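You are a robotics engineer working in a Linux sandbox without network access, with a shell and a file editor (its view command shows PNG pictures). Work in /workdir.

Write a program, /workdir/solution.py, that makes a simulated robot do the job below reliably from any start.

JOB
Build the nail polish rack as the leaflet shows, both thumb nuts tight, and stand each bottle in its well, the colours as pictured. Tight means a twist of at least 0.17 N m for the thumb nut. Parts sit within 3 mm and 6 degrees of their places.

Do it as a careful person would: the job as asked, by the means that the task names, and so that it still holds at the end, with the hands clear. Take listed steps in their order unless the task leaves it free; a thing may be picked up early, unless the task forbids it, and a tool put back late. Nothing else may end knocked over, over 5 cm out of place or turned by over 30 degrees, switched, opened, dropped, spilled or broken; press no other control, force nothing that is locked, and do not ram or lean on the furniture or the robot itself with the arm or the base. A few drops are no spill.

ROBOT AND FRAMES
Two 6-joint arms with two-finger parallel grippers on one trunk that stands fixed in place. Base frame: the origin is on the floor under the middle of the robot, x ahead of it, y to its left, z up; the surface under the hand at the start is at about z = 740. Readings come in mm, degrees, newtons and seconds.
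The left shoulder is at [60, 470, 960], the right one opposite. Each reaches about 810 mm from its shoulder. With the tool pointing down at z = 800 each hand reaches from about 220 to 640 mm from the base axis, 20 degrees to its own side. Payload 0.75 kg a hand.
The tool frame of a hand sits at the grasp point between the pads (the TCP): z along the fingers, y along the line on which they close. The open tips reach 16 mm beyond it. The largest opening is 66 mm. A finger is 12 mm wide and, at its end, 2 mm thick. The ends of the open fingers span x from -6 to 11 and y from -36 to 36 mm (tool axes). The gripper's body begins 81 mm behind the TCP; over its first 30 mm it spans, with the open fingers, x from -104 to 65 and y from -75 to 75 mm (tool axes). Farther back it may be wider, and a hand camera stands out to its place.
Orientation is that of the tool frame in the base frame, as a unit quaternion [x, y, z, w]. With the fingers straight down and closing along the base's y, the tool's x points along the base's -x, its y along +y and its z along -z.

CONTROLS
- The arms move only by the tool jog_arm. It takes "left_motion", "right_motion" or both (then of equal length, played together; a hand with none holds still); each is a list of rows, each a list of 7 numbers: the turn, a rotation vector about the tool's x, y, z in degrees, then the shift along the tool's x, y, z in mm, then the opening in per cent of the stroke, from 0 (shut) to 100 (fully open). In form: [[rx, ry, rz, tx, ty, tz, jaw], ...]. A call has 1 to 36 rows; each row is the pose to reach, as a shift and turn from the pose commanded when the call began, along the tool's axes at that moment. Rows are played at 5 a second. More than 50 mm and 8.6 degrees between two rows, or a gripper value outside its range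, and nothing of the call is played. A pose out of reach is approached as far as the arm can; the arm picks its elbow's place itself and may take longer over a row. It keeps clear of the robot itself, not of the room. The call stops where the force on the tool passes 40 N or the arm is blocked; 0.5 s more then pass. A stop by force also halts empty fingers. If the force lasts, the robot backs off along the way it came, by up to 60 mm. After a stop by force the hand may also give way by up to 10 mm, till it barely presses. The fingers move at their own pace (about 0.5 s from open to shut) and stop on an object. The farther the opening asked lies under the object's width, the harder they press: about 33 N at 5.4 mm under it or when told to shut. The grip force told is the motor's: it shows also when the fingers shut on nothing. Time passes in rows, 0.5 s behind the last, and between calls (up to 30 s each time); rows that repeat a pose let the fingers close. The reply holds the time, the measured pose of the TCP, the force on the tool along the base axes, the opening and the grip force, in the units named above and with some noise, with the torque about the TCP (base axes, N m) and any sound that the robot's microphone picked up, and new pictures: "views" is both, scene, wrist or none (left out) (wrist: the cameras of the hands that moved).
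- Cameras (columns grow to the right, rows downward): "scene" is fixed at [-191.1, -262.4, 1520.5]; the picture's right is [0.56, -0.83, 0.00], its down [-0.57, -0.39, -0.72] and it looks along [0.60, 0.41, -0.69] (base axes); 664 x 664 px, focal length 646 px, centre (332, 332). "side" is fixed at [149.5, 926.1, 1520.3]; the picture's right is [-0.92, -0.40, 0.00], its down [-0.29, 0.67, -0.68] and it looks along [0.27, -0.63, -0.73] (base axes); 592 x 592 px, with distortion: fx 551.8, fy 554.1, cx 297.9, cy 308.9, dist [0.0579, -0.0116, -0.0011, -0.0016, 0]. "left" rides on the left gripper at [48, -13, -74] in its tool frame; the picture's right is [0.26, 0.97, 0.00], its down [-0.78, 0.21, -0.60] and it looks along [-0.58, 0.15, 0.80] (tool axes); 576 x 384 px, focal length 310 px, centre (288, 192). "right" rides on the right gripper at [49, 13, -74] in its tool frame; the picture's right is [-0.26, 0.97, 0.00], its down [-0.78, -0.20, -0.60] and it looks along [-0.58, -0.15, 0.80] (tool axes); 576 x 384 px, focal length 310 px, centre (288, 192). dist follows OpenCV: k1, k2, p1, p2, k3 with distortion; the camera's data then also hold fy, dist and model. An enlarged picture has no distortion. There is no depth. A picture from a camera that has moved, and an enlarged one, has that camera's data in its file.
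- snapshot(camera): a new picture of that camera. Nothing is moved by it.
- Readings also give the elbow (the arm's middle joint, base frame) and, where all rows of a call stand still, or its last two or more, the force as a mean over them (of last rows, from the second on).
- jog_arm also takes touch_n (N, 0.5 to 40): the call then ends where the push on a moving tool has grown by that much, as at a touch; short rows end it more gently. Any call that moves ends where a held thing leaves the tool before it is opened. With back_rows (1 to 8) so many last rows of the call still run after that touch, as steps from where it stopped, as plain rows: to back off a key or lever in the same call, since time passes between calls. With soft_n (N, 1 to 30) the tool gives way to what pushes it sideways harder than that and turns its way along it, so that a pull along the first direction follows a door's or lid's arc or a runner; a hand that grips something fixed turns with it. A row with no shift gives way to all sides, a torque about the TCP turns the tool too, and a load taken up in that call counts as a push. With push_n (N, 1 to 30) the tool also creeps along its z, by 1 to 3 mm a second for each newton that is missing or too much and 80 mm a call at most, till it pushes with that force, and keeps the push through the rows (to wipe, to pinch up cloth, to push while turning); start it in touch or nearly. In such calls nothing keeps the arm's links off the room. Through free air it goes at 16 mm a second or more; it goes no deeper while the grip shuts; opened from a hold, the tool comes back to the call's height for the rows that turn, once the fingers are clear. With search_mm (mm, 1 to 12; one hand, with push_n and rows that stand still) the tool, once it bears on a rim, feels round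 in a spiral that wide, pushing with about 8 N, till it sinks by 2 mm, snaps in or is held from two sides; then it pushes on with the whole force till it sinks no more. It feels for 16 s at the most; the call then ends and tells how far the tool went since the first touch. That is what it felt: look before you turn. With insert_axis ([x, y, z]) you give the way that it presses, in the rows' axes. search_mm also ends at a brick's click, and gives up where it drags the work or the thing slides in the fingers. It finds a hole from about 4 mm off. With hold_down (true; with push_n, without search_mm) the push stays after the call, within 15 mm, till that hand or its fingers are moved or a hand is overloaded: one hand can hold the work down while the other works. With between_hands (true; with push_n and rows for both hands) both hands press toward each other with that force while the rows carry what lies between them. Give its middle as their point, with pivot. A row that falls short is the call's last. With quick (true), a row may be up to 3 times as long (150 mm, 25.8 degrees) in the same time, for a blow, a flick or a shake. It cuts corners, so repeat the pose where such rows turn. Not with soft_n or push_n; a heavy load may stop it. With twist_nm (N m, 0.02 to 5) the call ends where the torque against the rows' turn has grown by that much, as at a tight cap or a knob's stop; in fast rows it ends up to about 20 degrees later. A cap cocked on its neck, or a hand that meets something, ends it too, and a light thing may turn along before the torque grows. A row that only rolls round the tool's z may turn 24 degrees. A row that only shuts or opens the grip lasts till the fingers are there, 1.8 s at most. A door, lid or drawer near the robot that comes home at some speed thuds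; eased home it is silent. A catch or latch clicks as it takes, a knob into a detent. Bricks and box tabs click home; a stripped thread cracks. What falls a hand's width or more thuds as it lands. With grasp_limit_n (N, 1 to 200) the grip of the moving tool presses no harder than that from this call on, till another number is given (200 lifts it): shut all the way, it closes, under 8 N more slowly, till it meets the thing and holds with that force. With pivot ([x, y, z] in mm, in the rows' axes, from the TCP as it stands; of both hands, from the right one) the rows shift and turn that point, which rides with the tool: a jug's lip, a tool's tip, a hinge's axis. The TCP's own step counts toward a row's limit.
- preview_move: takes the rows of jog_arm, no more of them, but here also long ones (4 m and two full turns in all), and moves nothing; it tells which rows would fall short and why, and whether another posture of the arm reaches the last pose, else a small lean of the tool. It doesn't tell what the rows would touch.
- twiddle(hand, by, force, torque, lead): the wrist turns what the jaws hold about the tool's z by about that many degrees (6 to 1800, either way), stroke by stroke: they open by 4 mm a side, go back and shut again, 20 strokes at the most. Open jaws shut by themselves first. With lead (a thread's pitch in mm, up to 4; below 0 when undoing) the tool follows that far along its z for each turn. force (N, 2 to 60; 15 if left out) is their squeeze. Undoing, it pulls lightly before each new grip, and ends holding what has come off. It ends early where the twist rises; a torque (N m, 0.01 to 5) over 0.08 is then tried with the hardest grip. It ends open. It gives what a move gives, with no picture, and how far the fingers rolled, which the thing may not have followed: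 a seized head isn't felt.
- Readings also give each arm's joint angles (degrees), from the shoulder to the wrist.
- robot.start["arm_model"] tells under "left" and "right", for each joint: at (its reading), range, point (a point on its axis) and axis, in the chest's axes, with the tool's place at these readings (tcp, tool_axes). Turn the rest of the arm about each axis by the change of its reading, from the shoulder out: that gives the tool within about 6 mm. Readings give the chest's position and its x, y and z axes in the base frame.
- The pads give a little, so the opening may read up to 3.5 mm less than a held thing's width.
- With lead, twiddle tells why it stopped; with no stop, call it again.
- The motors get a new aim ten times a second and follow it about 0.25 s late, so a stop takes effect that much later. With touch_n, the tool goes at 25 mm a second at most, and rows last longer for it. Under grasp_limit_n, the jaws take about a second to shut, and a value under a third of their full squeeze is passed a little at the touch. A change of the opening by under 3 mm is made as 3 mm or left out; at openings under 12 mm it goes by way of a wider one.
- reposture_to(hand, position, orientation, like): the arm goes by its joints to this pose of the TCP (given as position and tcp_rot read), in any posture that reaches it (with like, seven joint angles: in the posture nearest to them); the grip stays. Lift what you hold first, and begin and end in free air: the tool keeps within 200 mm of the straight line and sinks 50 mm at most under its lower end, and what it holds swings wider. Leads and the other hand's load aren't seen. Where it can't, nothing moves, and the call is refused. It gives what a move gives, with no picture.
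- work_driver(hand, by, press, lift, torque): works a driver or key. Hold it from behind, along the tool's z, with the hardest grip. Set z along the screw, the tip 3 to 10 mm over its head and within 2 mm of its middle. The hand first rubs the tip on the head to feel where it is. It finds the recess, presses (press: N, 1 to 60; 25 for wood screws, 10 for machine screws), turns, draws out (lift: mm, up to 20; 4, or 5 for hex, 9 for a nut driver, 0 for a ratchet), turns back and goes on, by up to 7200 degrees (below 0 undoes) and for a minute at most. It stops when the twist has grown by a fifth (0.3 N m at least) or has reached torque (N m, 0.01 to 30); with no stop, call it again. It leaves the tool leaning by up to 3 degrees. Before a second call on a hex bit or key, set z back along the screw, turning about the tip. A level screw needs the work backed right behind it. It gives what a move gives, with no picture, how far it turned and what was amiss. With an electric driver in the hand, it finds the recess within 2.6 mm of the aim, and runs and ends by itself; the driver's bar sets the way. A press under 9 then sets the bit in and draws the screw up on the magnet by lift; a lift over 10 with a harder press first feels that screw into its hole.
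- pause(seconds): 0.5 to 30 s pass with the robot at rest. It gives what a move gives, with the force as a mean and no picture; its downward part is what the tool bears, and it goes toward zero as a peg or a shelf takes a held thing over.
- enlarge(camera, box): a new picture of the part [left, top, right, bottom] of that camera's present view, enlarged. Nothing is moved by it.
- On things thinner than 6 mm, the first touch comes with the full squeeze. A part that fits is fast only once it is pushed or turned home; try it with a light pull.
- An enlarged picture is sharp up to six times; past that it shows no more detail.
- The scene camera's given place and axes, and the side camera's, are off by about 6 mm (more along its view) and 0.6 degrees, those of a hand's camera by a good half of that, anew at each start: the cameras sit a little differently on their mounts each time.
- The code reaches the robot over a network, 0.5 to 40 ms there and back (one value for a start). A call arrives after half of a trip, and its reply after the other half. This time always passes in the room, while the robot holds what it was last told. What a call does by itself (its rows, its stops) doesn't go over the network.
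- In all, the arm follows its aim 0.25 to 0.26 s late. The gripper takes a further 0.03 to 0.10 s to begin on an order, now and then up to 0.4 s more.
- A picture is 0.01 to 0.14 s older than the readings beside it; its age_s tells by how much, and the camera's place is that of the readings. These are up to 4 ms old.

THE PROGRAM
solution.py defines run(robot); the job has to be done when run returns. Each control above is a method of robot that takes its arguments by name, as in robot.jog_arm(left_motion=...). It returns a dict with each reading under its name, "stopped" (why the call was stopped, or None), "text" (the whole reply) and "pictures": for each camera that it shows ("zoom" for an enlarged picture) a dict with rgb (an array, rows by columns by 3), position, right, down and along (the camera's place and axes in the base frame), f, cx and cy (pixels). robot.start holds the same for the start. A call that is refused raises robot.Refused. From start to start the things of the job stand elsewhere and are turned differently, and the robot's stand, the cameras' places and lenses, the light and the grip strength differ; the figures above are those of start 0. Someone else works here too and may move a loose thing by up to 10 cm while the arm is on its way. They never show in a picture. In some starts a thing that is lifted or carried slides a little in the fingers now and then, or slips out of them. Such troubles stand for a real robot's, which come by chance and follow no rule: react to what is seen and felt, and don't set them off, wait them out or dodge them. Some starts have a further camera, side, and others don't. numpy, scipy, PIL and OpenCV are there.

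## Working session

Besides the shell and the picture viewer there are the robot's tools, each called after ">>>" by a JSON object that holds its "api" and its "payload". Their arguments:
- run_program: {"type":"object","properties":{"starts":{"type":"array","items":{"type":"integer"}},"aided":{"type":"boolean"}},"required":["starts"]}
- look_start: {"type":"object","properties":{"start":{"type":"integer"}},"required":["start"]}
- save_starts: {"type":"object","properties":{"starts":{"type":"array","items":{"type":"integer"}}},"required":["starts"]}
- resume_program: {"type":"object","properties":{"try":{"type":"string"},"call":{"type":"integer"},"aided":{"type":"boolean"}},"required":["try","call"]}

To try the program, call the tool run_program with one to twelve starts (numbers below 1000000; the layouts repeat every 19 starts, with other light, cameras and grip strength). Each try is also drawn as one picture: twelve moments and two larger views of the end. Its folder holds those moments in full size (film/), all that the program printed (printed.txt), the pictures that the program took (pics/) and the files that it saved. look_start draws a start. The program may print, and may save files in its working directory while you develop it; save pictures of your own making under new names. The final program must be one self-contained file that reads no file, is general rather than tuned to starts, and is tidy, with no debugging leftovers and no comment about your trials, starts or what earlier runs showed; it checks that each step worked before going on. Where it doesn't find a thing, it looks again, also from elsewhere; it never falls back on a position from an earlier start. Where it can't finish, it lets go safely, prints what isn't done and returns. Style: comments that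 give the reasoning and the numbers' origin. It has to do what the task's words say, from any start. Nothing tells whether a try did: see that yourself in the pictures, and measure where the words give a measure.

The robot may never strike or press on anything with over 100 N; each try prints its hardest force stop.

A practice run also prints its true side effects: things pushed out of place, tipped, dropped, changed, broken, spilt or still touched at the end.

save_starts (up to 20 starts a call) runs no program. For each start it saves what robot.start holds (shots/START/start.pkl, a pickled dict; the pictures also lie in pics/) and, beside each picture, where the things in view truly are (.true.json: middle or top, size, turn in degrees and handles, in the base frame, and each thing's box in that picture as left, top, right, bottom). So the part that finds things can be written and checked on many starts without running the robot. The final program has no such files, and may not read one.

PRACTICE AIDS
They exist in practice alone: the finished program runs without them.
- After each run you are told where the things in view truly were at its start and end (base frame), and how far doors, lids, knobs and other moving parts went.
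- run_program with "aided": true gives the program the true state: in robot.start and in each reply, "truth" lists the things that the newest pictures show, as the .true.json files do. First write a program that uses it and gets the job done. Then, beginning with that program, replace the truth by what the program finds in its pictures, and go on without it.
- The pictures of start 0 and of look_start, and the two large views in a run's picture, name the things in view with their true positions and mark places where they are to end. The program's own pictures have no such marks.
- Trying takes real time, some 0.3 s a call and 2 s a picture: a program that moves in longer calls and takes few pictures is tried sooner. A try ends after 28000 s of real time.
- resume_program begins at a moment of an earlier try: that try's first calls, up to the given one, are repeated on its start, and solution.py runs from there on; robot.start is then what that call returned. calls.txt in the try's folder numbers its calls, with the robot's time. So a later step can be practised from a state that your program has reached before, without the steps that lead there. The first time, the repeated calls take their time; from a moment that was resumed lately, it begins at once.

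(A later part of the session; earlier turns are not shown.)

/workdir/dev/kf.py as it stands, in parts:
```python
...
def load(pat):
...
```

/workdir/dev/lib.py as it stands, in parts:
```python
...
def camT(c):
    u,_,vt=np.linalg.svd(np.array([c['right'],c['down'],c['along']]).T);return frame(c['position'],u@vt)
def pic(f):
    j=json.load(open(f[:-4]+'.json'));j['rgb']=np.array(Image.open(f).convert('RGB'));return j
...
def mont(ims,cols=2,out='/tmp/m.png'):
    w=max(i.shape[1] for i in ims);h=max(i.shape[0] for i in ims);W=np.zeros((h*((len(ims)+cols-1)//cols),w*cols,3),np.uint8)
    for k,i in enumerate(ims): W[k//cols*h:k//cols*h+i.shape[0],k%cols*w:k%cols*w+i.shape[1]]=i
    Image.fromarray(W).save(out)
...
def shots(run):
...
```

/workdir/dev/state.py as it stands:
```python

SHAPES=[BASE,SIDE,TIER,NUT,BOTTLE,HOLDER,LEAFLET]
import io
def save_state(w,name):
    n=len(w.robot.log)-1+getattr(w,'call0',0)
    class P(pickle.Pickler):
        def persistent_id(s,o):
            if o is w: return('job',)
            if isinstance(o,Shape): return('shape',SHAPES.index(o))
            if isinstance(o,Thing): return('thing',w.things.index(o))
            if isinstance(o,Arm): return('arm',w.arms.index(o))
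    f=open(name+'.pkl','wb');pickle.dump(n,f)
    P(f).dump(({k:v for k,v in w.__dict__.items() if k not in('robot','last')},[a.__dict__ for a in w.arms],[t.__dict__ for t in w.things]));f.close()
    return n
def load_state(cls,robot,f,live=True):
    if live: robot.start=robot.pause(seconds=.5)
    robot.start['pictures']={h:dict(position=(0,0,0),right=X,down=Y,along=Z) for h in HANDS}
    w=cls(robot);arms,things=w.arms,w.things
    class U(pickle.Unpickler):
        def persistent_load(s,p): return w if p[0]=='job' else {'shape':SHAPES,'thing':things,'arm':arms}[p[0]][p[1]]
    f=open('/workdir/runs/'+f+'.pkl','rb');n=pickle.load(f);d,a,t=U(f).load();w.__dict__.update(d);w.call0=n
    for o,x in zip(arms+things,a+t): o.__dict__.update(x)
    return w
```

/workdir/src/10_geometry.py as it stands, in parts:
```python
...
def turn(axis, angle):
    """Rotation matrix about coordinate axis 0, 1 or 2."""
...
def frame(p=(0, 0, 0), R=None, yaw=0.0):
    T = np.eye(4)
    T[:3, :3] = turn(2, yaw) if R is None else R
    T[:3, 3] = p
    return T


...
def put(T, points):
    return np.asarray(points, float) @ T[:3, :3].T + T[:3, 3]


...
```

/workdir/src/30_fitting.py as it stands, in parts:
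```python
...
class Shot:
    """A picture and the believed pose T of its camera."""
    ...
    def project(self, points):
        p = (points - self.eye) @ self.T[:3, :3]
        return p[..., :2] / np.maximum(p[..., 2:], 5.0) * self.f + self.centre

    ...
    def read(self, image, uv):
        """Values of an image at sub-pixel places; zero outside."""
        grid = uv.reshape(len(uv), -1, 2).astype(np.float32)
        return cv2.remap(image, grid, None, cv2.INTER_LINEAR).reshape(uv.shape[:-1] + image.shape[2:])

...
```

```bash
cd /workdir; cat src/70_handling.py src/90_run.py; cat dev/rec.py dev/full.py
```

```text
# ------------------------------------------------- picking up and putting down

PAD = np.array([0.0, 0, 7])  # between the pads and on the wrist's axis, in the tool frame
# A hold: the tool's pose in the part's frame, its tilt, the part's width there, the opening to come with.
Hold = collections.namedtuple('Hold', 'tool tilt width opening')


def holds(point, headings, tilts, width, opening):
    return [Hold(frame(point, down(heading, tilt)) @ frame(-PAD), tilt, width, opening)
            for tilt in tilts for heading in headings]


ALL_ROUND, SLIGHT, STEEP = range(0, 360, 15), (0, 10, -10, 20, -20, 30, -30), (38, 42, 46, 50, 53, 56, 60, 66, 74)
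SQUARE = (90, -90, -74, 105, -105)
# Upright holds come first. Steep ones reach far things and stand fallen ones up again; square ones only carry these.
# Bottles are taken by the cap, which leaves room beside their neighbours in the rack.
HOLDS = {BOTTLE: holds((0, 0, 62), ALL_ROUND, SLIGHT + STEEP + SQUARE, 14.5, 40),
         NUT: holds((0, 0, 12.5), ALL_ROUND, SLIGHT, 25, 48) + holds((0, 0, 14), ALL_ROUND, STEEP[:3], 25, 44)
         + holds((0, 0, -0.5), ALL_ROUND, (-134,), 25, 44),
         TIER: [hold for tilt in SLIGHT for x in (0, 30, -30)
                for hold in holds((x, 0, 12.5), (0, 180), [tilt], 44, FULL_OPENING)],
         SIDE: holds((0, 18, 66), (90, -90), SLIGHT + STEEP[:3], 12, 36)
         + [hold for tilt in STEEP[3:] + SQUARE for s in (1, -1) for z in (70, 56)
            for hold in holds((-6 * s, 24, z), [90 - 90 * s * np.sign(tilt)], [tilt], 48, FULL_OPENING)]}
# Beyond these tilts the camera loses sight of the place where a part goes in; a nut has to be spun.
MOST_TILT = {BOTTLE: 30, NUT: 0, TIER: 20, SIDE: 20}


def poses_like(part, T):
    """The poses that are as good as T by the part's symmetry."""
    turns = ALL_ROUND if part.is_round else (0, 180) if part.shape is TIER else (0,)
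    return [T @ frame(yaw=angle) for angle in turns]


def before(part, T, hold):
    """The tool's pose from which the camera has the whole part in view, just before a hold."""
    R, x, y = (T @ hold.tool)[:3, :3], *put(hold.tool, PAD)[:2]
    middle = put(T, (x, y, part.shape.height / 2))
    # Drawn back from a far hold at its full tilt, the wrist would come out straight.
    excess = max(0, math.acos(np.clip(-R[2, 2], -1, 1)) - math.radians(45))
    R = cv2.Rodrigues(excess * unit(np.cross(Z, R[:, 2])))[0] @ R
    return frame(middle - R @ (-12, 0, max(60, part.shape.height / 2 + 38)), R)


class Handling(Looking):
    def strain(self, arm, tool, above, opening, solids):
        """How awkward it is to come to a tool pose from the one above it; infinite if it can't be done."""
        q, high = arm.reach(tool), arm.reach(above, slack=2)
        if q is None or high is None:
            return math.inf
        balls = arm.balls(q, opening)
        if (balls[:, 2] - 1.3 * balls[:, 3]).min() < TABLE:
            return math.inf
        room = min(self.room(arm, joints, opening, solids) for joints in (q, (q + high) / 2, high))
        if room < 2.5:
            return math.inf
        snagged = sum(min(np.abs(q - snag).max(), np.abs(high - snag).max()) < 20 for snag in arm.snags)
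        return 3 * max(0, 12 - room) + abs(q[5]) / 15 + abs(q[3]) / 10 + max(0, 58 - q[2]) + 40 * snagged

    def best_drop(self, arm, part, tool, width, target, solids):
        """The least strain of putting a part down at the target, and the pose that gives it."""
        best = math.inf, target
        for T in poses_like(part, target):
            cost = self.strain(arm, T @ tool, raised(T @ tool, 45), width + 12, solids)
            if cost < best[0]:  # the camera has to see the part as it goes in
                outline = put(raised(T, 12), outline_balls(part.shape)[::3, :3])
                cost += 40 * hidden(outline, (T @ tool @ arm.mount)[:3, 3], solids, 3).mean()
            if cost < best[0]:
                best = cost, T
        return best

    def best_hold(self, arm, part, source, target, solids, most_tilt=180):
        """The cost and the hold for taking a part from the source to the target, if one is given."""
        best, drops = (math.inf, None), {}
        for hold in HOLDS[part.shape]:
            cost = abs(hold.tilt) + size(put(hold.tool, PAD)[:2]) * (part.shape is TIER)
            # At the ends of the range the camera sees little of a well, or looks down the bottle's length.
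            cost += 40 * (part.shape is BOTTLE and most_tilt < 45 and not -10 <= hold.tilt <= 20)
            if abs(hold.tilt) > most_tilt or cost > best[0]:
                continue
            key = hold.tilt if part.is_round else id(hold)
            cost += drops.get(key, 0)
            if cost < best[0]:
                cost += self.strain(arm, source @ hold.tool, before(part, source, hold), hold.opening, solids)
            if cost < best[0] and target is not None and key not in drops:
                drops[key] = self.best_drop(arm, part, hold.tool, hold.width, target, solids)[0]
                cost += drops[key]
            if cost < best[0]:
                best = cost, hold
        return best

    def free_places(self, part, arms, solids, rest=STANDING):
        """Poses on the bare table, the handiest for these arms first."""
        inland = -distances(self.table, TABLE)
        room = np.minimum(distances(solids, TABLE + 8), inland + 12).astype(np.float32)
        # What topples near the table's edge rolls off it.
        cost = np.linalg.norm(GRID - part.T[:2, 3], axis=2) / 250 + np.maximum(130 - inland, 0) / 80
        for arm in arms:
            cost += np.maximum(np.abs(stretch(arm.hand, GRID) - 430) - 80, 0) / 40
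        yaws, costs = [0] if part.is_round and rest is STANDING else range(0, 180 if part.shape is TIER else 360, 30), []
        for yaw in yaws:
            outline = distances(moved(frame(yaw=yaw) @ rest, part.shape.solids), 8, footprint_cells(part.shape)) < 0
            margin = cv2.erode(room, outline.astype(np.uint8))
            costs.append(np.where(margin > 22, cost + np.maximum(50 - margin, 0) / 15, np.inf))
        costs = np.array(costs)
        while np.isfinite(costs.min()):
            k, i, j = np.unravel_index(costs.argmin(), costs.shape)
            yield frame((*GRID[i, j], TABLE), yaw=yaws[k]) @ rest
            costs[k][np.linalg.norm(GRID - GRID[i, j], axis=2) < 30] = np.inf

    def slid_grips(self, view, shape, grip, others):
        """The likeliest poses of a load that may have slid and swung between the pads."""
        shifts = np.array(list(itertools.product(np.arange(-10, 10.1, 0.8), (-0.5, 0, 0.5), np.arange(-12, 18))))
        slopes, options = view.slopes(1.8), []
        for angle in np.arange(-60, 60.1, 1.5):
            T = frame(PAD, turn(1, angle)) @ frame(-PAD) @ grip
            E = view.visible(shape, T, others)
            if len(E) > 15:
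                E = E[::1 + len(E) // 120]
                score = view.agreement(E, slopes, view.project(E[:, None, :3] + shifts)) * (1 - min(abs(angle), 25) / 100)
                options.append((score.max(), frame(shifts[score.argmax()]) @ T))
        return [T for _, T in sorted(options, key=lambda option: -option[0])[:4]]

    def measure_grip(self, shot):
        """Finds how the load lies in the fingers."""
        arm = shot.arm
        view, shape, doubt = shot.seen_from(shot.tool), arm.load.shape, (3, 1, 2, 0.8, 3, 0.8)
        others = moved(inv(shot.tool), self.solids())
        found = fit(view, shape, arm.grip, doubt, others, 3)
        for T in [arm.first_grip, *self.slid_grips(view, shape, arm.grip, others)] if found.share < 0.88 else ():
            other = fit(view, shape, T, doubt, others)
            if other.good(max(found.share + 0.04, 0.65), 20):
                found = other
        if found.good(0.55, 15):
            arm.grip = found.T
        return found

    def pick(self, arm, part, hold):
        arm.jaw = hold.opening
        self.go(arm, before(part, part.T, hold))
        shot = arm.shot()
        if not self.measure(shot, part):
            part.lost = True
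            raise Trouble(f'the {part.name} is not where it was')
        self.check_around(shot, part)
        tool = part.T @ hold.tool
        arm.glide(tool @ frame(-14 * Z), 12, hold=0)
        arm.glide(tool, 6)
        arm.settle(tool, PAD, 1.2, 1.0)
        arm.set_jaw(0)
        if not hold.width - 4 < arm.opening < hold.width + 2.5:
            arm.set_jaw(hold.opening)
            raise Trouble(f'the fingers have missed the {part.name}')
        arm.load, arm.grip, arm.width = part, inv(arm.pose) @ part.T, arm.opening
        arm.grip[1, 3] -= put(arm.grip @ hold.tool, PAD)[1]  # the pads have centred it
        arm.first_grip = arm.grip
        self.rise(arm, arm.pose[2, 3] + 25, 8, hold=0)

    def let_go(self, arm):
        """Opens the fingers where they are, and takes them up clear of the part."""
        part = arm.load
        arm.relax()
        part.found(arm.pose @ arm.grip if part.seat is None else self.base.T @ part.seat)
        arm.load = arm.grip = None
        arm.set_jaw(min(FULL_OPENING, arm.width + 14))
        self.rise(arm, part.T[2, 3] + part.shape.height + 34, 12)

    def put_down(self, arm, place):
        part = arm.load
        for _ in range(3):
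            cost, place = self.best_drop(arm, part, inv(arm.grip), arm.width, place, self.solids())
            if cost == math.inf:
                raise Trouble(f'the {part.name} has turned in the fingers')
            grip = arm.grip
            self.go(arm, raised(place @ inv(grip), 25))
            self.measure_grip(arm.shot())
            if size(gap(arm.grip, grip)[3:]) < 6:
                break
        arm.glide(raised(place @ inv(arm.grip), 6), 8)
        arm.glide(raised(place @ inv(arm.grip), -5), 3, free=False)
        self.let_go(arm)
        part.T = frame((*part.T[:2, 3], place[2, 3]), place[:3, :3])

    def shift(self, part, keep_free=(), onward=None, limit=math.inf, rest=STANDING):
        """Puts a part somewhere else: off the solids `keep_free`, and where `onward` (an arm and a target) can
        take it from, or where it can be stood up. Returns False if no such place costs less than the limit."""
        now = self.solids(part)
        later, best = now + list(keep_free), (limit,)
        for giver in sorted(self.arms, key=lambda arm: stretch(arm.hand, part.T[:3, 3])):
            if self.best_hold(giver, part, part.T, None, now)[1] is None:
                continue
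            taker, target = onward or (giver, None)
            places = self.free_places(part, (giver, taker), later, rest)
            for place in itertools.islice(places, 30 if rest is STANDING else 300):
                if rest is STANDING:
                    cost = self.best_hold(taker, part, place, target, later, MOST_TILT[part.shape])[0]
                else:  # 45 degrees of tilt can't be helped here
                    cost = self.best_hold(taker, part, place, upright(place, TABLE), later)[0] - 45
                first, hold = self.best_hold(giver, part, part.T, place, now) if cost < best[0] else (math.inf, None)
                if first + cost < best[0]:
                    best = first + cost, giver, hold, place
                    if cost < 40 and first < abs(hold.tilt) + 50:
                        break
        if len(best) == 1:
            return False
        _, giver, hold, place = best
        self.pick(giver, part, hold)
        self.put_down(giver, place)
        return True

    def stand_up(self, part):
        """Stands a fallen part up, or lays it where that can be done next. A hand low over
        the table tilts by little over 45 degrees either way, so turning a nut over takes two goes."""
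        return any(self.shift(part, rest=rest) for rest in RESTS[part.shape][0] if rest is not UPSIDE_DOWN)

    def put_aside(self, arm):
        """Puts the load on the nearest free place that the arm can get it to, upright if it can."""
        part, solids = arm.load, self.solids()
        part.T = arm.pose @ arm.grip
        for rest in RESTS[part.shape][0]:
            for place in itertools.islice(self.free_places(part, [arm], solids, rest), 100):
                if self.best_drop(arm, part, inv(arm.grip), arm.width, place, solids)[0] < math.inf:
                    return self.put_down(arm, place)
        raise Trouble(f'there is no place for the {part.name}')

    def get_clear(self):
        """After a mishap: finds out whether a load is gone, and lifts a hand that is low."""
        for arm in self.arms:
            if arm.has_lost_load:
                arm.load.T, arm.load.lost = arm.pose @ arm.grip, True
                arm.load = arm.grip = None
            if not arm.load and arm.jaw == 0:
                arm.set_jaw(min(FULL_OPENING, arm.opening + 14))
            if arm.pose[2, 3] < 970:
                self.rise(arm, min(arm.pose[2, 3] + 45, 980), 8)


def run(robot):
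    Job(robot).build()

# ---- dev harness
import pickle,time,traceback
class Rec:
    def __init__(s,robot): s.r=robot;s.start=robot.start;s.Refused=robot.Refused;s.log=[];s.add('start',{},robot.start)
    def add(s,n,a,r):
        d={k:v for k,v in r.items() if k!='pictures'};d['pics']={c:{k:v for k,v in p.items() if k!='rgb'} for c,p in r.get('pictures',{}).items()};s.log.append((n,a,d,None))
    def __getattr__(s,n):
        def f(**a):
            r=getattr(s.r,n)(**a);s.add(n,a,r);return r
        return f
def run(robot):
    np.set_printoptions(suppress=True,linewidth=200,precision=1)
    r=Rec(robot);t=time.time()
    with open('log.txt','w',buffering=1) as f,contextlib.redirect_stdout(f):
        try: main(r)
        except Exception: print(traceback.format_exc()[-1200:])
    pickle.dump(r.log,open('log.pkl','wb'));L=open('log.txt').read().splitlines()
    print(*[l[:120] for l in L if ' s: ' in l][:8],L[-1][:150],sep='\n');print('real',round(time.time()-t))

class Dev(Job):
    def say(s,*a): print(f"[{len(s.robot.log)-1+getattr(s,'call0',0)}c {s.last['time']:.0f}s]",*a)
    def attempt(s,action,*a):
        k=next((i for i,st in enumerate(STEPS) if a and st is a[0]),action.__name__)
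        save_state(s,f's_{k}');s.say('====',k,getattr(a[0],'name','') if a else '')
        r=Job.attempt(s,action,*a)
        if k=='survey': s.say('lost',[t.name for t in s.things if t.lost],*[a.offsets for a in s.arms])
        return r
    def call(s,name,**a):
        r=Job.call(s,name,**a)
        if name=='snapshot':
            s.npic=getattr(s,'npic',0)+1
            if s.sightings and a['camera'] in HANDS:
                arm=s.arms[HANDS.index(a['camera'])]
                pickle.dump(dict(call=len(s.robot.log)-1+getattr(s,'call0',0),hand=arm.hand,tool=arm.pose,mount=arm.mount,opening=arm.opening,load=s.things.index(arm.load) if arm.load else None,grip=arm.grip,
                  things=[(t.name,SHAPES.index(t.shape),t.T,t.lost,t.seat) for t in s.things],truth=r.get('truth'),by=[f.name for f in traceback.extract_stack()[-5:-2]]),open('shots.pkl','ab'))
        for l in r.get('text','').splitlines():
            if l.startswith('heard') and 'thud' in l: s.say(l)
        return r
    def pick(s,arm,part,hold): s.say('pick',arm.hand,part.name,hold.tilt,part.T[:2,3]);Job.pick(s,arm,part,hold)
    def put_down(s,arm,place): s.say('put_down',arm.hand,place[:2,3]);Job.put_down(s,arm,place)
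    def slide_base(s,way): s.say('slide_base',s.base.T[:2,3],round(yaw_of(s.base.T)),'->',way[-1][:2,3],round(yaw_of(way[-1])));Job.slide_base(s,way);s.say('slid',s.base.T[:2,3],round(yaw_of(s.base.T)),s.base.lost)
    def measure_grip(s,shot):
        g=shot.arm.grip;f=Job.measure_grip(s,shot);print('   grip',round(f.share,2),f.count,gap(f.T,g));return f
    def find_lost(s):
        l=[t.name for t in s.things if t.lost]
        if l: s.say('find_lost',l)
        Job.find_lost(s)
def main(robot):
    w=Dev(robot);w.build();w.say('END')
```

```bash
cd /workdir; ls shots | tr '\n' ' '; ls shots/3 shots/3/pics; python3 - <<'E'
import json
d=json.load(open('/workdir/shots/3/pics/000_scene.true.json'))
print(json.dumps(d)[:2500])
E
cat dev/lib.py | head -60; cat runs/037_start96/printed.txt | cut -c1-300
```

```text
0 1 10 11 12 13 14 15 16 17 18 19 2 20 21 22 23 24 25 26 27 28 29 3 30 31 32 33 34 35 36 37 4 5 6 7 8 9 shots/3:
pics
start.pkl

shots/3/pics:
000_left.json
000_left.png
000_left.true.json
000_right.json
000_right.png
000_right.true.json
000_scene.json
000_scene.png
000_scene.true.json
000_side.json
000_side.png
000_side.true.json
{"time_s": 0.0, "things": [{"name": "rack base", "centre": [517.0, 83.0, 751.0], "size": [230.0, 165.0, 22.0], "yaw": 93.0, "tilt": 0, "foot_top_z": [740.0, 762.0], "box": [296, 268, 417, 369]}, {"name": "stepped rack side", "centre": [441.0, 339.0, 804.0], "size": [12.0, 96.0, 117.0], "yaw": -83.0, "tilt": 0, "foot_top_z": [746.0, 863.0], "box": [280, 364, 326, 421]}, {"name": "rack tier", "centre": [624.0, 585.0, 749.0], "size": [220.0, 44.0, 18.0], "yaw": -159.0, "tilt": 0, "foot_top_z": [740.0, 758.0], "box": [84, 409, 200, 465]}, {"name": "stepped rack side", "centre": [449.0, 274.0, 804.0], "size": [12.0, 96.0, 117.0], "yaw": -83.0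, "tilt": 0, "foot_top_z": [746.0, 863.0], "box": [301, 342, 346, 397]}, {"name": "rack tier", "centre": [529.0, 413.0, 749.0], "size": [220.0, 44.0, 18.0], "yaw": 174.0, "tilt": 0, "foot_top_z": [740.0, 758.0], "box": [200, 367, 290, 451]}, {"name": "red nail polish", "centre": [337.0, -265.0, 779.0], "size": [29.0, 29.0, 78.0], "yaw": -57.0, "tilt": 0, "foot_top_z": [740.0, 818.0], "box": [522, 241, 538, 274]}, {"name": "pink nail polish", "centre": [483.0, -253.0, 779.0], "size": [29.0, 29.0, 78.0], "yaw": -7.0, "tilt": 0, "foot_top_z": [740.0, 818.0], "box": [466, 215, 479, 246]}, {"name": "white nail polish", "centre": [463.0, -192.0, 779.0], "size": [29.0, 29.0, 78.0], "yaw": 44.0, "tilt": 0, "foot_top_z": [740.0, 818.0], "box": [455, 233, 470, 265]}, {"name": "orange nail polish", "centre": [685.0, -181.0, 779.0], "size": [29.0, 29.0, 78.0], "yaw": 119.0, "tilt": 0, "foot_top_z": [740.0, 818.0], "box": [377, 191, 388, 210]}, {"name": "yellow nail polish", "centre": [654.0, 185.0, 779.0], "size": [29.0, 29.0, 78.0], "yaw": 143.0, "tilt": 0, "foot_top_z": [740.0, 818.0], "box": [272, 285, 287, 318]}, {"name": "green nail polish", "centre": [557.0, -285.0, 779.0], "size": [29.0, 29.0, 78.0], "yaw": -150.0, "tilt": 0, "foot_top_z": [740.0, 818.0], "box": [447, 193, 461, 225]}, {"name": "blue nail polish", "centre": [308.0, -19.0, 779.0], "size": [29.0, 29.0, 78.0], "yaw": -49.0, "tilt": 0, "foot_top_z": [740.0, 818.0], "box": [465, 312, 481, 345]}, {"name": "purple nail polish", "centre": [461.0, -128.0, 779.0], "size": [29.0, 29.0, 78.0], "yaw": -85.0, "tilt": 0, "foot_top_z": [740.0, 818.0], "box": [438, 248, 453, 281]}, {"name": "black nail polish", "centre": [647.0, 124.0, 779.0], "size": [29.0, 29.0, 78.0], "yaw": -12.0, "tilt": 0, "foot_top_z": [740.0, 818.0], "box":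 [295, 271, 309, 304]}, {"name": "thumb nut", "ce
import glob,pickle,json,sys,os
from PIL import Image
for f in sorted(glob.glob('/workdir/src/*.py')): exec(compile(open(f).read(),f,'exec'))
np.set_printoptions(suppress=True,linewidth=220,precision=2)
def rd(run): return pickle.load(open(f'/workdir/runs/{run}/log.pkl','rb'))
def readT(d,h): return frame(d[h+'_position'],Rotation.from_quat(d[h+'_tcp_rot']).as_matrix())
def camT(c):
    u,_,vt=np.linalg.svd(np.array([c['right'],c['down'],c['along']]).T);return frame(c['position'],u@vt)
def pic(f):
    j=json.load(open(f[:-4]+'.json'));j['rgb']=np.array(Image.open(f).convert('RGB'));return j
def draw(shot,items,z=1.5,gamma=.75,mask=True):
    im=((shot.rgb/255.)**gamma*255).astype(np.uint8)
    if mask: im[...,2][shot.free==0]=110
    im=cv2.resize(im,None,fx=z,fy=z,interpolation=cv2.INTER_CUBIC)
    for it in items:
        E=shot.visible(*it)
        if len(E)==0: continue
        uv,n,o,s=shot.find_edges(E,2)
        for p,ok in zip(uv,(abs(o)<1)&(s>3.5)):
            cv2.circle(im,tuple(int(a) for a in np.round(((p+.5)*z-.5)*8)),7,(0,255,0) if ok else (255,0,0),-1,cv2.LINE_AA,3)
    return im
def mont(ims,cols=2,out='/tmp/m.png'):
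    w=max(i.shape[1] for i in ims);h=max(i.shape[0] for i in ims);W=np.zeros((h*((len(ims)+cols-1)//cols),w*cols,3),np.uint8)
    for k,i in enumerate(ims): W[k//cols*h:k//cols*h+i.shape[0],k%cols*w:k%cols*w+i.shape[1]]=i
    Image.fromarray(W).save(out)
def shots_of(run,state,cam='left'):
    n,arms,th,rest=pickle.load(open('/workdir/runs/'+state,'rb'));A=arms[HANDS.index(cam)]
    log=rd(run);files=sorted(glob.glob(f'/workdir/runs/{run}/pics/*_{cam}.png'));out=[]
    ent=[];last=None
    for nme,a,d,_ in log:
        if cam+'_position' in d: last=d
        if nme=='snapshot' and a['camera']==cam: ent.append(last)
    for f,d in zip(files[-len(ent):],ent):
        arm=Arm.__new__(Arm);arm.hand=cam;arm.offsets=A['offsets'];arm.mount=A['mount'];arm.job=type('J',(),{'last':d})
        s=arm.shot(pic(f));s.file=f;out.append(s)
    return out,th
def survey(run,cal=True):
    D=pickle.load(open(f'/workdir/runs/{run}/survey.pkl','rb'));out=[]
    for d in D['data']:
        off,m,g=D['arms'][d['hand']];tool=tool_at(d['hand'],d['joints']+off*cal)
        s=Shot(d['pic'],tool@(m if cal else g));s.tool=tool;s.tag=d['tag'];s.hand=d['hand'];s.truth=d['truth']
        s.cover([put(tool,h) for h in finger_hulls(d["opening"])])
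        out.append(s)
    return out,D
SHAPES=[BASE,SIDE,TIER,NUT,BOTTLE,HOLDER,LEAFLET]
def shots(run):
    run=glob.glob(f'/workdir/runs/{run}*')[0];f=open(run+'/shots.pkl','rb');out={}
    while 1:
        try: d=pickle.load(f)
        except EOFError: break
        out[d['call']]=d
    log=pickle.load(open(run+'/log.pkl','rb'));files=sorted(glob.glob(run+'/pics/*.png'),key=lambda f:int(os.path.basename(f).split('_')[0]))
    for h in HANDS:
        fs=[x for x in files if x.endswith(h+'.png')];ds=[d for d in out.values() if d['hand']==h]
        for d,x in zip(ds[::-1],fs[::-1]): d['file']=x
    return out
def world(d):
    "a Job as it was at this picture, and the shot"
    st=pickle.load(open('/workdir/shots/0/start.pkl','rb'));j=Job(type('R',(),{'start':st}))
    for t,(n,s,T,lost,seat) in zip(j.things,d['things']): t.T,t.lost,t.seat=T,lost,seat
584 s: the fingers have missed the nut
[600c 1169s] END
real 1941
```

```bash
cd /workdir; python3 - <<'E'
exec(open('dev/lib.py').read())
d=json.load(open('shots/3/pics/000_scene.true.json'))
print([t for t in d['things'] if 'polish' not in t['name'] and 'rack' not in t['name']], d.keys())
E
ls runs/037_start96/pics | head -30
```

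```text
[{'name': 'thumb nut', 'centre': [377.0, 198.0, 746.0], 'size': [25.0, 25.0, 13.0], 'yaw': 7.0, 'tilt': 0, 'foot_top_z': [740.0, 753.0], 'box': [371, 377, 384, 389]}, {'name': 'thumb nut', 'centre': [285.0, 319.0, 746.0], 'size': [25.0, 25.0, 13.0], 'yaw': 159.0, 'tilt': 0, 'foot_top_z': [740.0, 753.0], 'box': [367, 441, 380, 454]}] dict_keys(['time_s', 'things'])
000_left.json
000_left.png
000_right.json
000_right.png
000_scene.json
000_scene.png
000_side.json
000_side.png
006_right.json
006_right.png
008_right.json
008_right.png
011_right.json
011_right.png
013_right.json
013_right.png
017_left.json
017_left.png
020_left.json
020_left.png
022_left.json
022_left.png
025_left.json
025_left.png
027_left.json
027_left.png
030_left.json
030_left.png
033_left.json
033_left.png
```

```bash
cd /workdir; python3 - <<'E'
exec(open('dev/lib.py').read())
ims=[]
for s in (95,96,98,99,101,103,105,107,108,110,111,112):
    D=shots(f'037_start{s}')
    d=list(D.values())[-1]
    L=[t for t in d['things'] if t[0]=='leaflet'][0][2]
    best=None
    # rectify from the picture that shows it best
    ys=np.linspace(215,-215,430);zs=np.linspace(300,0,300)
    P=np.stack(np.broadcast_arrays(0*ys[None],ys[None],zs[:,None]),-1)
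    W=put(L@frame(R=turn(1,30)),P)
    p=pic(f'runs/037_start{s}/pics/000_scene.png');sh=Shot(p,camT(p))
    im=sh.read(sh.rgb,sh.project(W))
    ims.append(im)
mont(ims,4)
E
```

```text
(no output)
```

View /tmp/m.png

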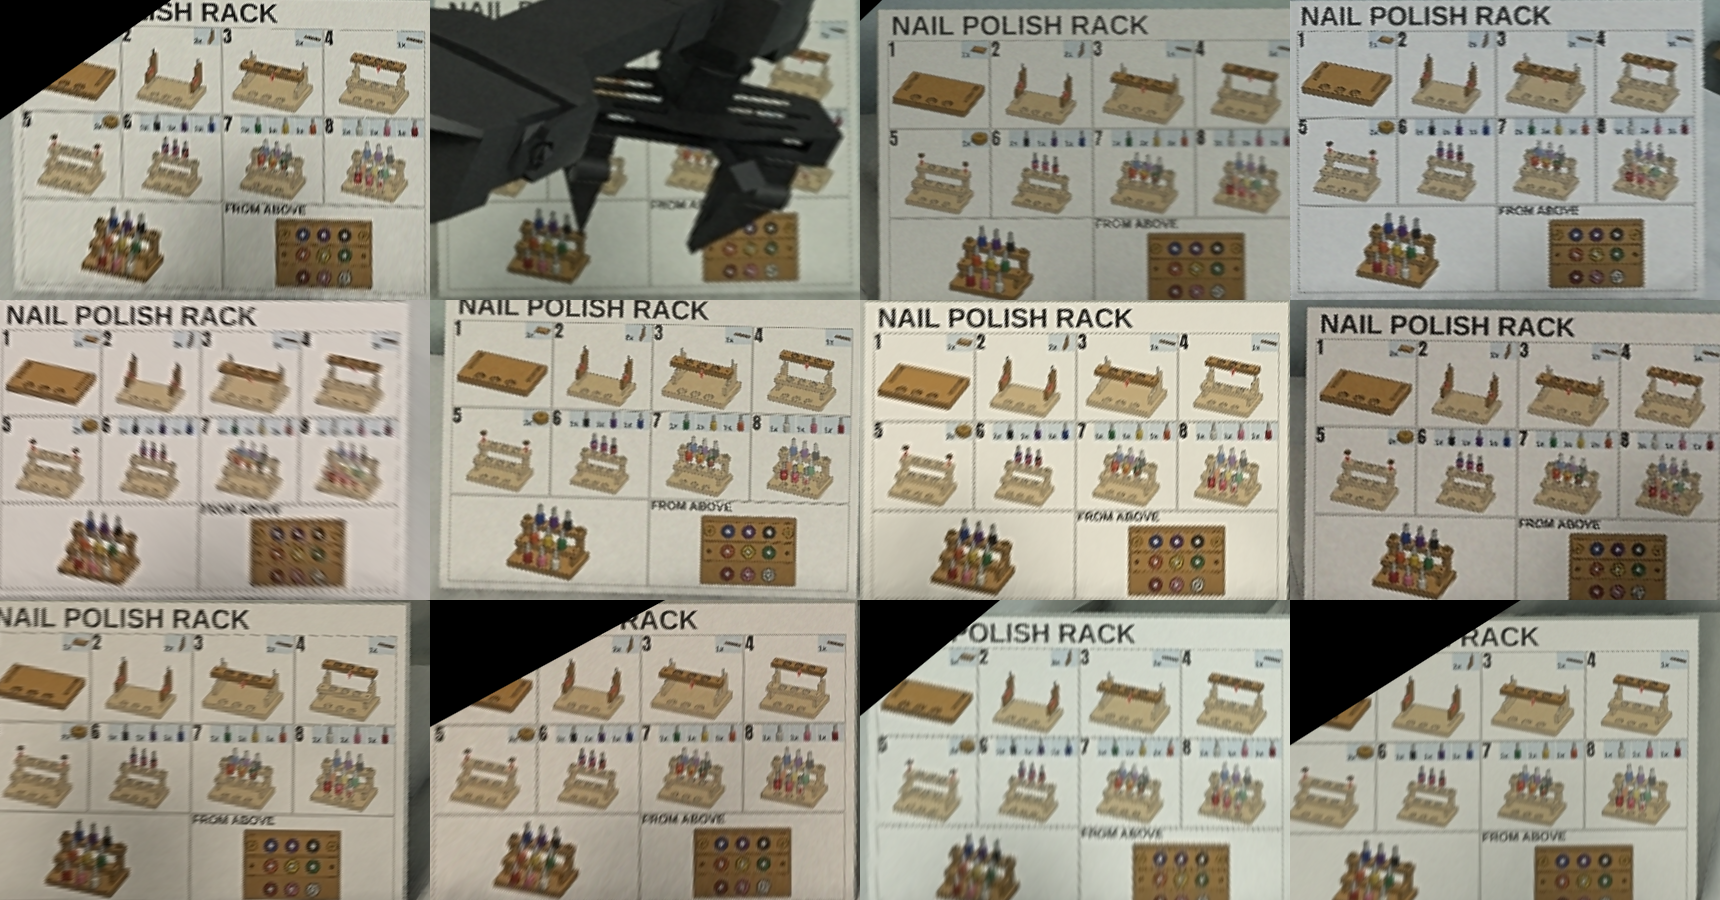

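```bash
cd /workdir; cp -r src /tmp/src_037; awk 'length>120{print FILENAME": "FNR": "$0}' src/*.py; cat dev/sub.py; grep -n "print(" src/*.py | cut -c1-90; python3 -m pyflakes --version; python3 -m pycodestyle --version; python3 --version
```

```text
src/40_find.py: 164:         score[(places[..., 0] < xs[0]) | (places[..., 0] > xs[1]) | (np.abs(places[..., 1]) > 900 - length * 0.7)] = -np.inf
src/60_world.py: 141:             self.landmarks = [nudge(T, [a, b, 0, 0, 0, c]) for T, (a, b, c) in zip(self.landmarks, step[24:].reshape(-1, 3))]
src/70_handling.py: 102:         yaws, costs = [0] if part.is_round and rest is STANDING else range(0, 180 if part.shape is TIER else 360, 30), []
src/70_handling.py: 122:                 score = view.agreement(E, slopes, view.project(E[:, None, :3] + shifts)) * (1 - min(abs(angle), 25) / 100)
src/80_job.py: 64:                 options.append((effort(T, 8) + 1 + apart(T, B) / 200 + abs(angle) / 12 + stretch('right', T[:3, 3]) / 80, T))
src/80_job.py: 141:             print('slide', gap(way[-1], self.base.T)[[0, 1, 5]], (put(self.base.T, pad) - put(arm.pose, PAD)), lag, found.share, found.count, arm.opening, arm.reading('contact_force'))
src/80_job.py: 142:             if size(put(way[-1], pad) - put(self.base.T, pad)) < 6 and abs(gap(way[-1], self.base.T)[5]) < 3 or not found.good(0.6, 20):
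src/80_job.py: 210:                 if any(self.best_hold(arm, part, part.T, None, solids)[1] for arm in self.arms) and self.shift(other, room):
src/80_job.py: 216:         ends = {TIER: [(-SLOT_X, 0, 0), (SLOT_X, 0, 0)], SIDE: [(0, -44, 0), (0, 44, 0)]}.get(arm.load.shape, [(0, 0, 0)])
src/80_job.py: 268:             print('entered', part.name, gap(arm.pose @ arm.grip, self.base.T @ seat), round(self.height_in_hand(arm, seat) - rise, 1), arm.reading('contact_force'))
def sub(p,*pairs):
    p='/workdir/src/'+p;s=open(p).read()
    for a,b in pairs:
        assert s.count(a)==1,(p,a,s.count(a));s=s.replace(a,b)
    open(p,'w').write(s)
def cut(p,a,b,new):
    p='/workdir/src/'+p;s=open(p).read();assert s.count(a)==1,(a,s.count(a));i=s.index(a);j=s.index(b,i+1) if b else len(s)
    open(p,'w').write(s[:i]+new+s[j:])
src/80_job.py:141:            print('slide', gap(way[-1], self.base.T)[[0, 1, 5]], (put(se
src/80_job.py:268:            print('entered', part.name, gap(arm.pose @ arm.grip, self.ba
src/80_job.py:273:                print('home', round(self.height_in_hand(arm, seat), 1), 
src/80_job.py:292:            print('stroke', twist, round(arm.rolled), arm.reading('ft_to
src/80_job.py:327:            print('misfit', part.name, round(found.share, 2), found.coun
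src/80_job.py:406:                print(f'{self.last["time"]:.0f} s: {trouble}')
src/80_job.py:432:        print(f'Not done: {", ".join(missing)}.' if missing else
Python 3.13.15
python3.13: No module named pyflakes
python3.13: No module named pycodestyle
```

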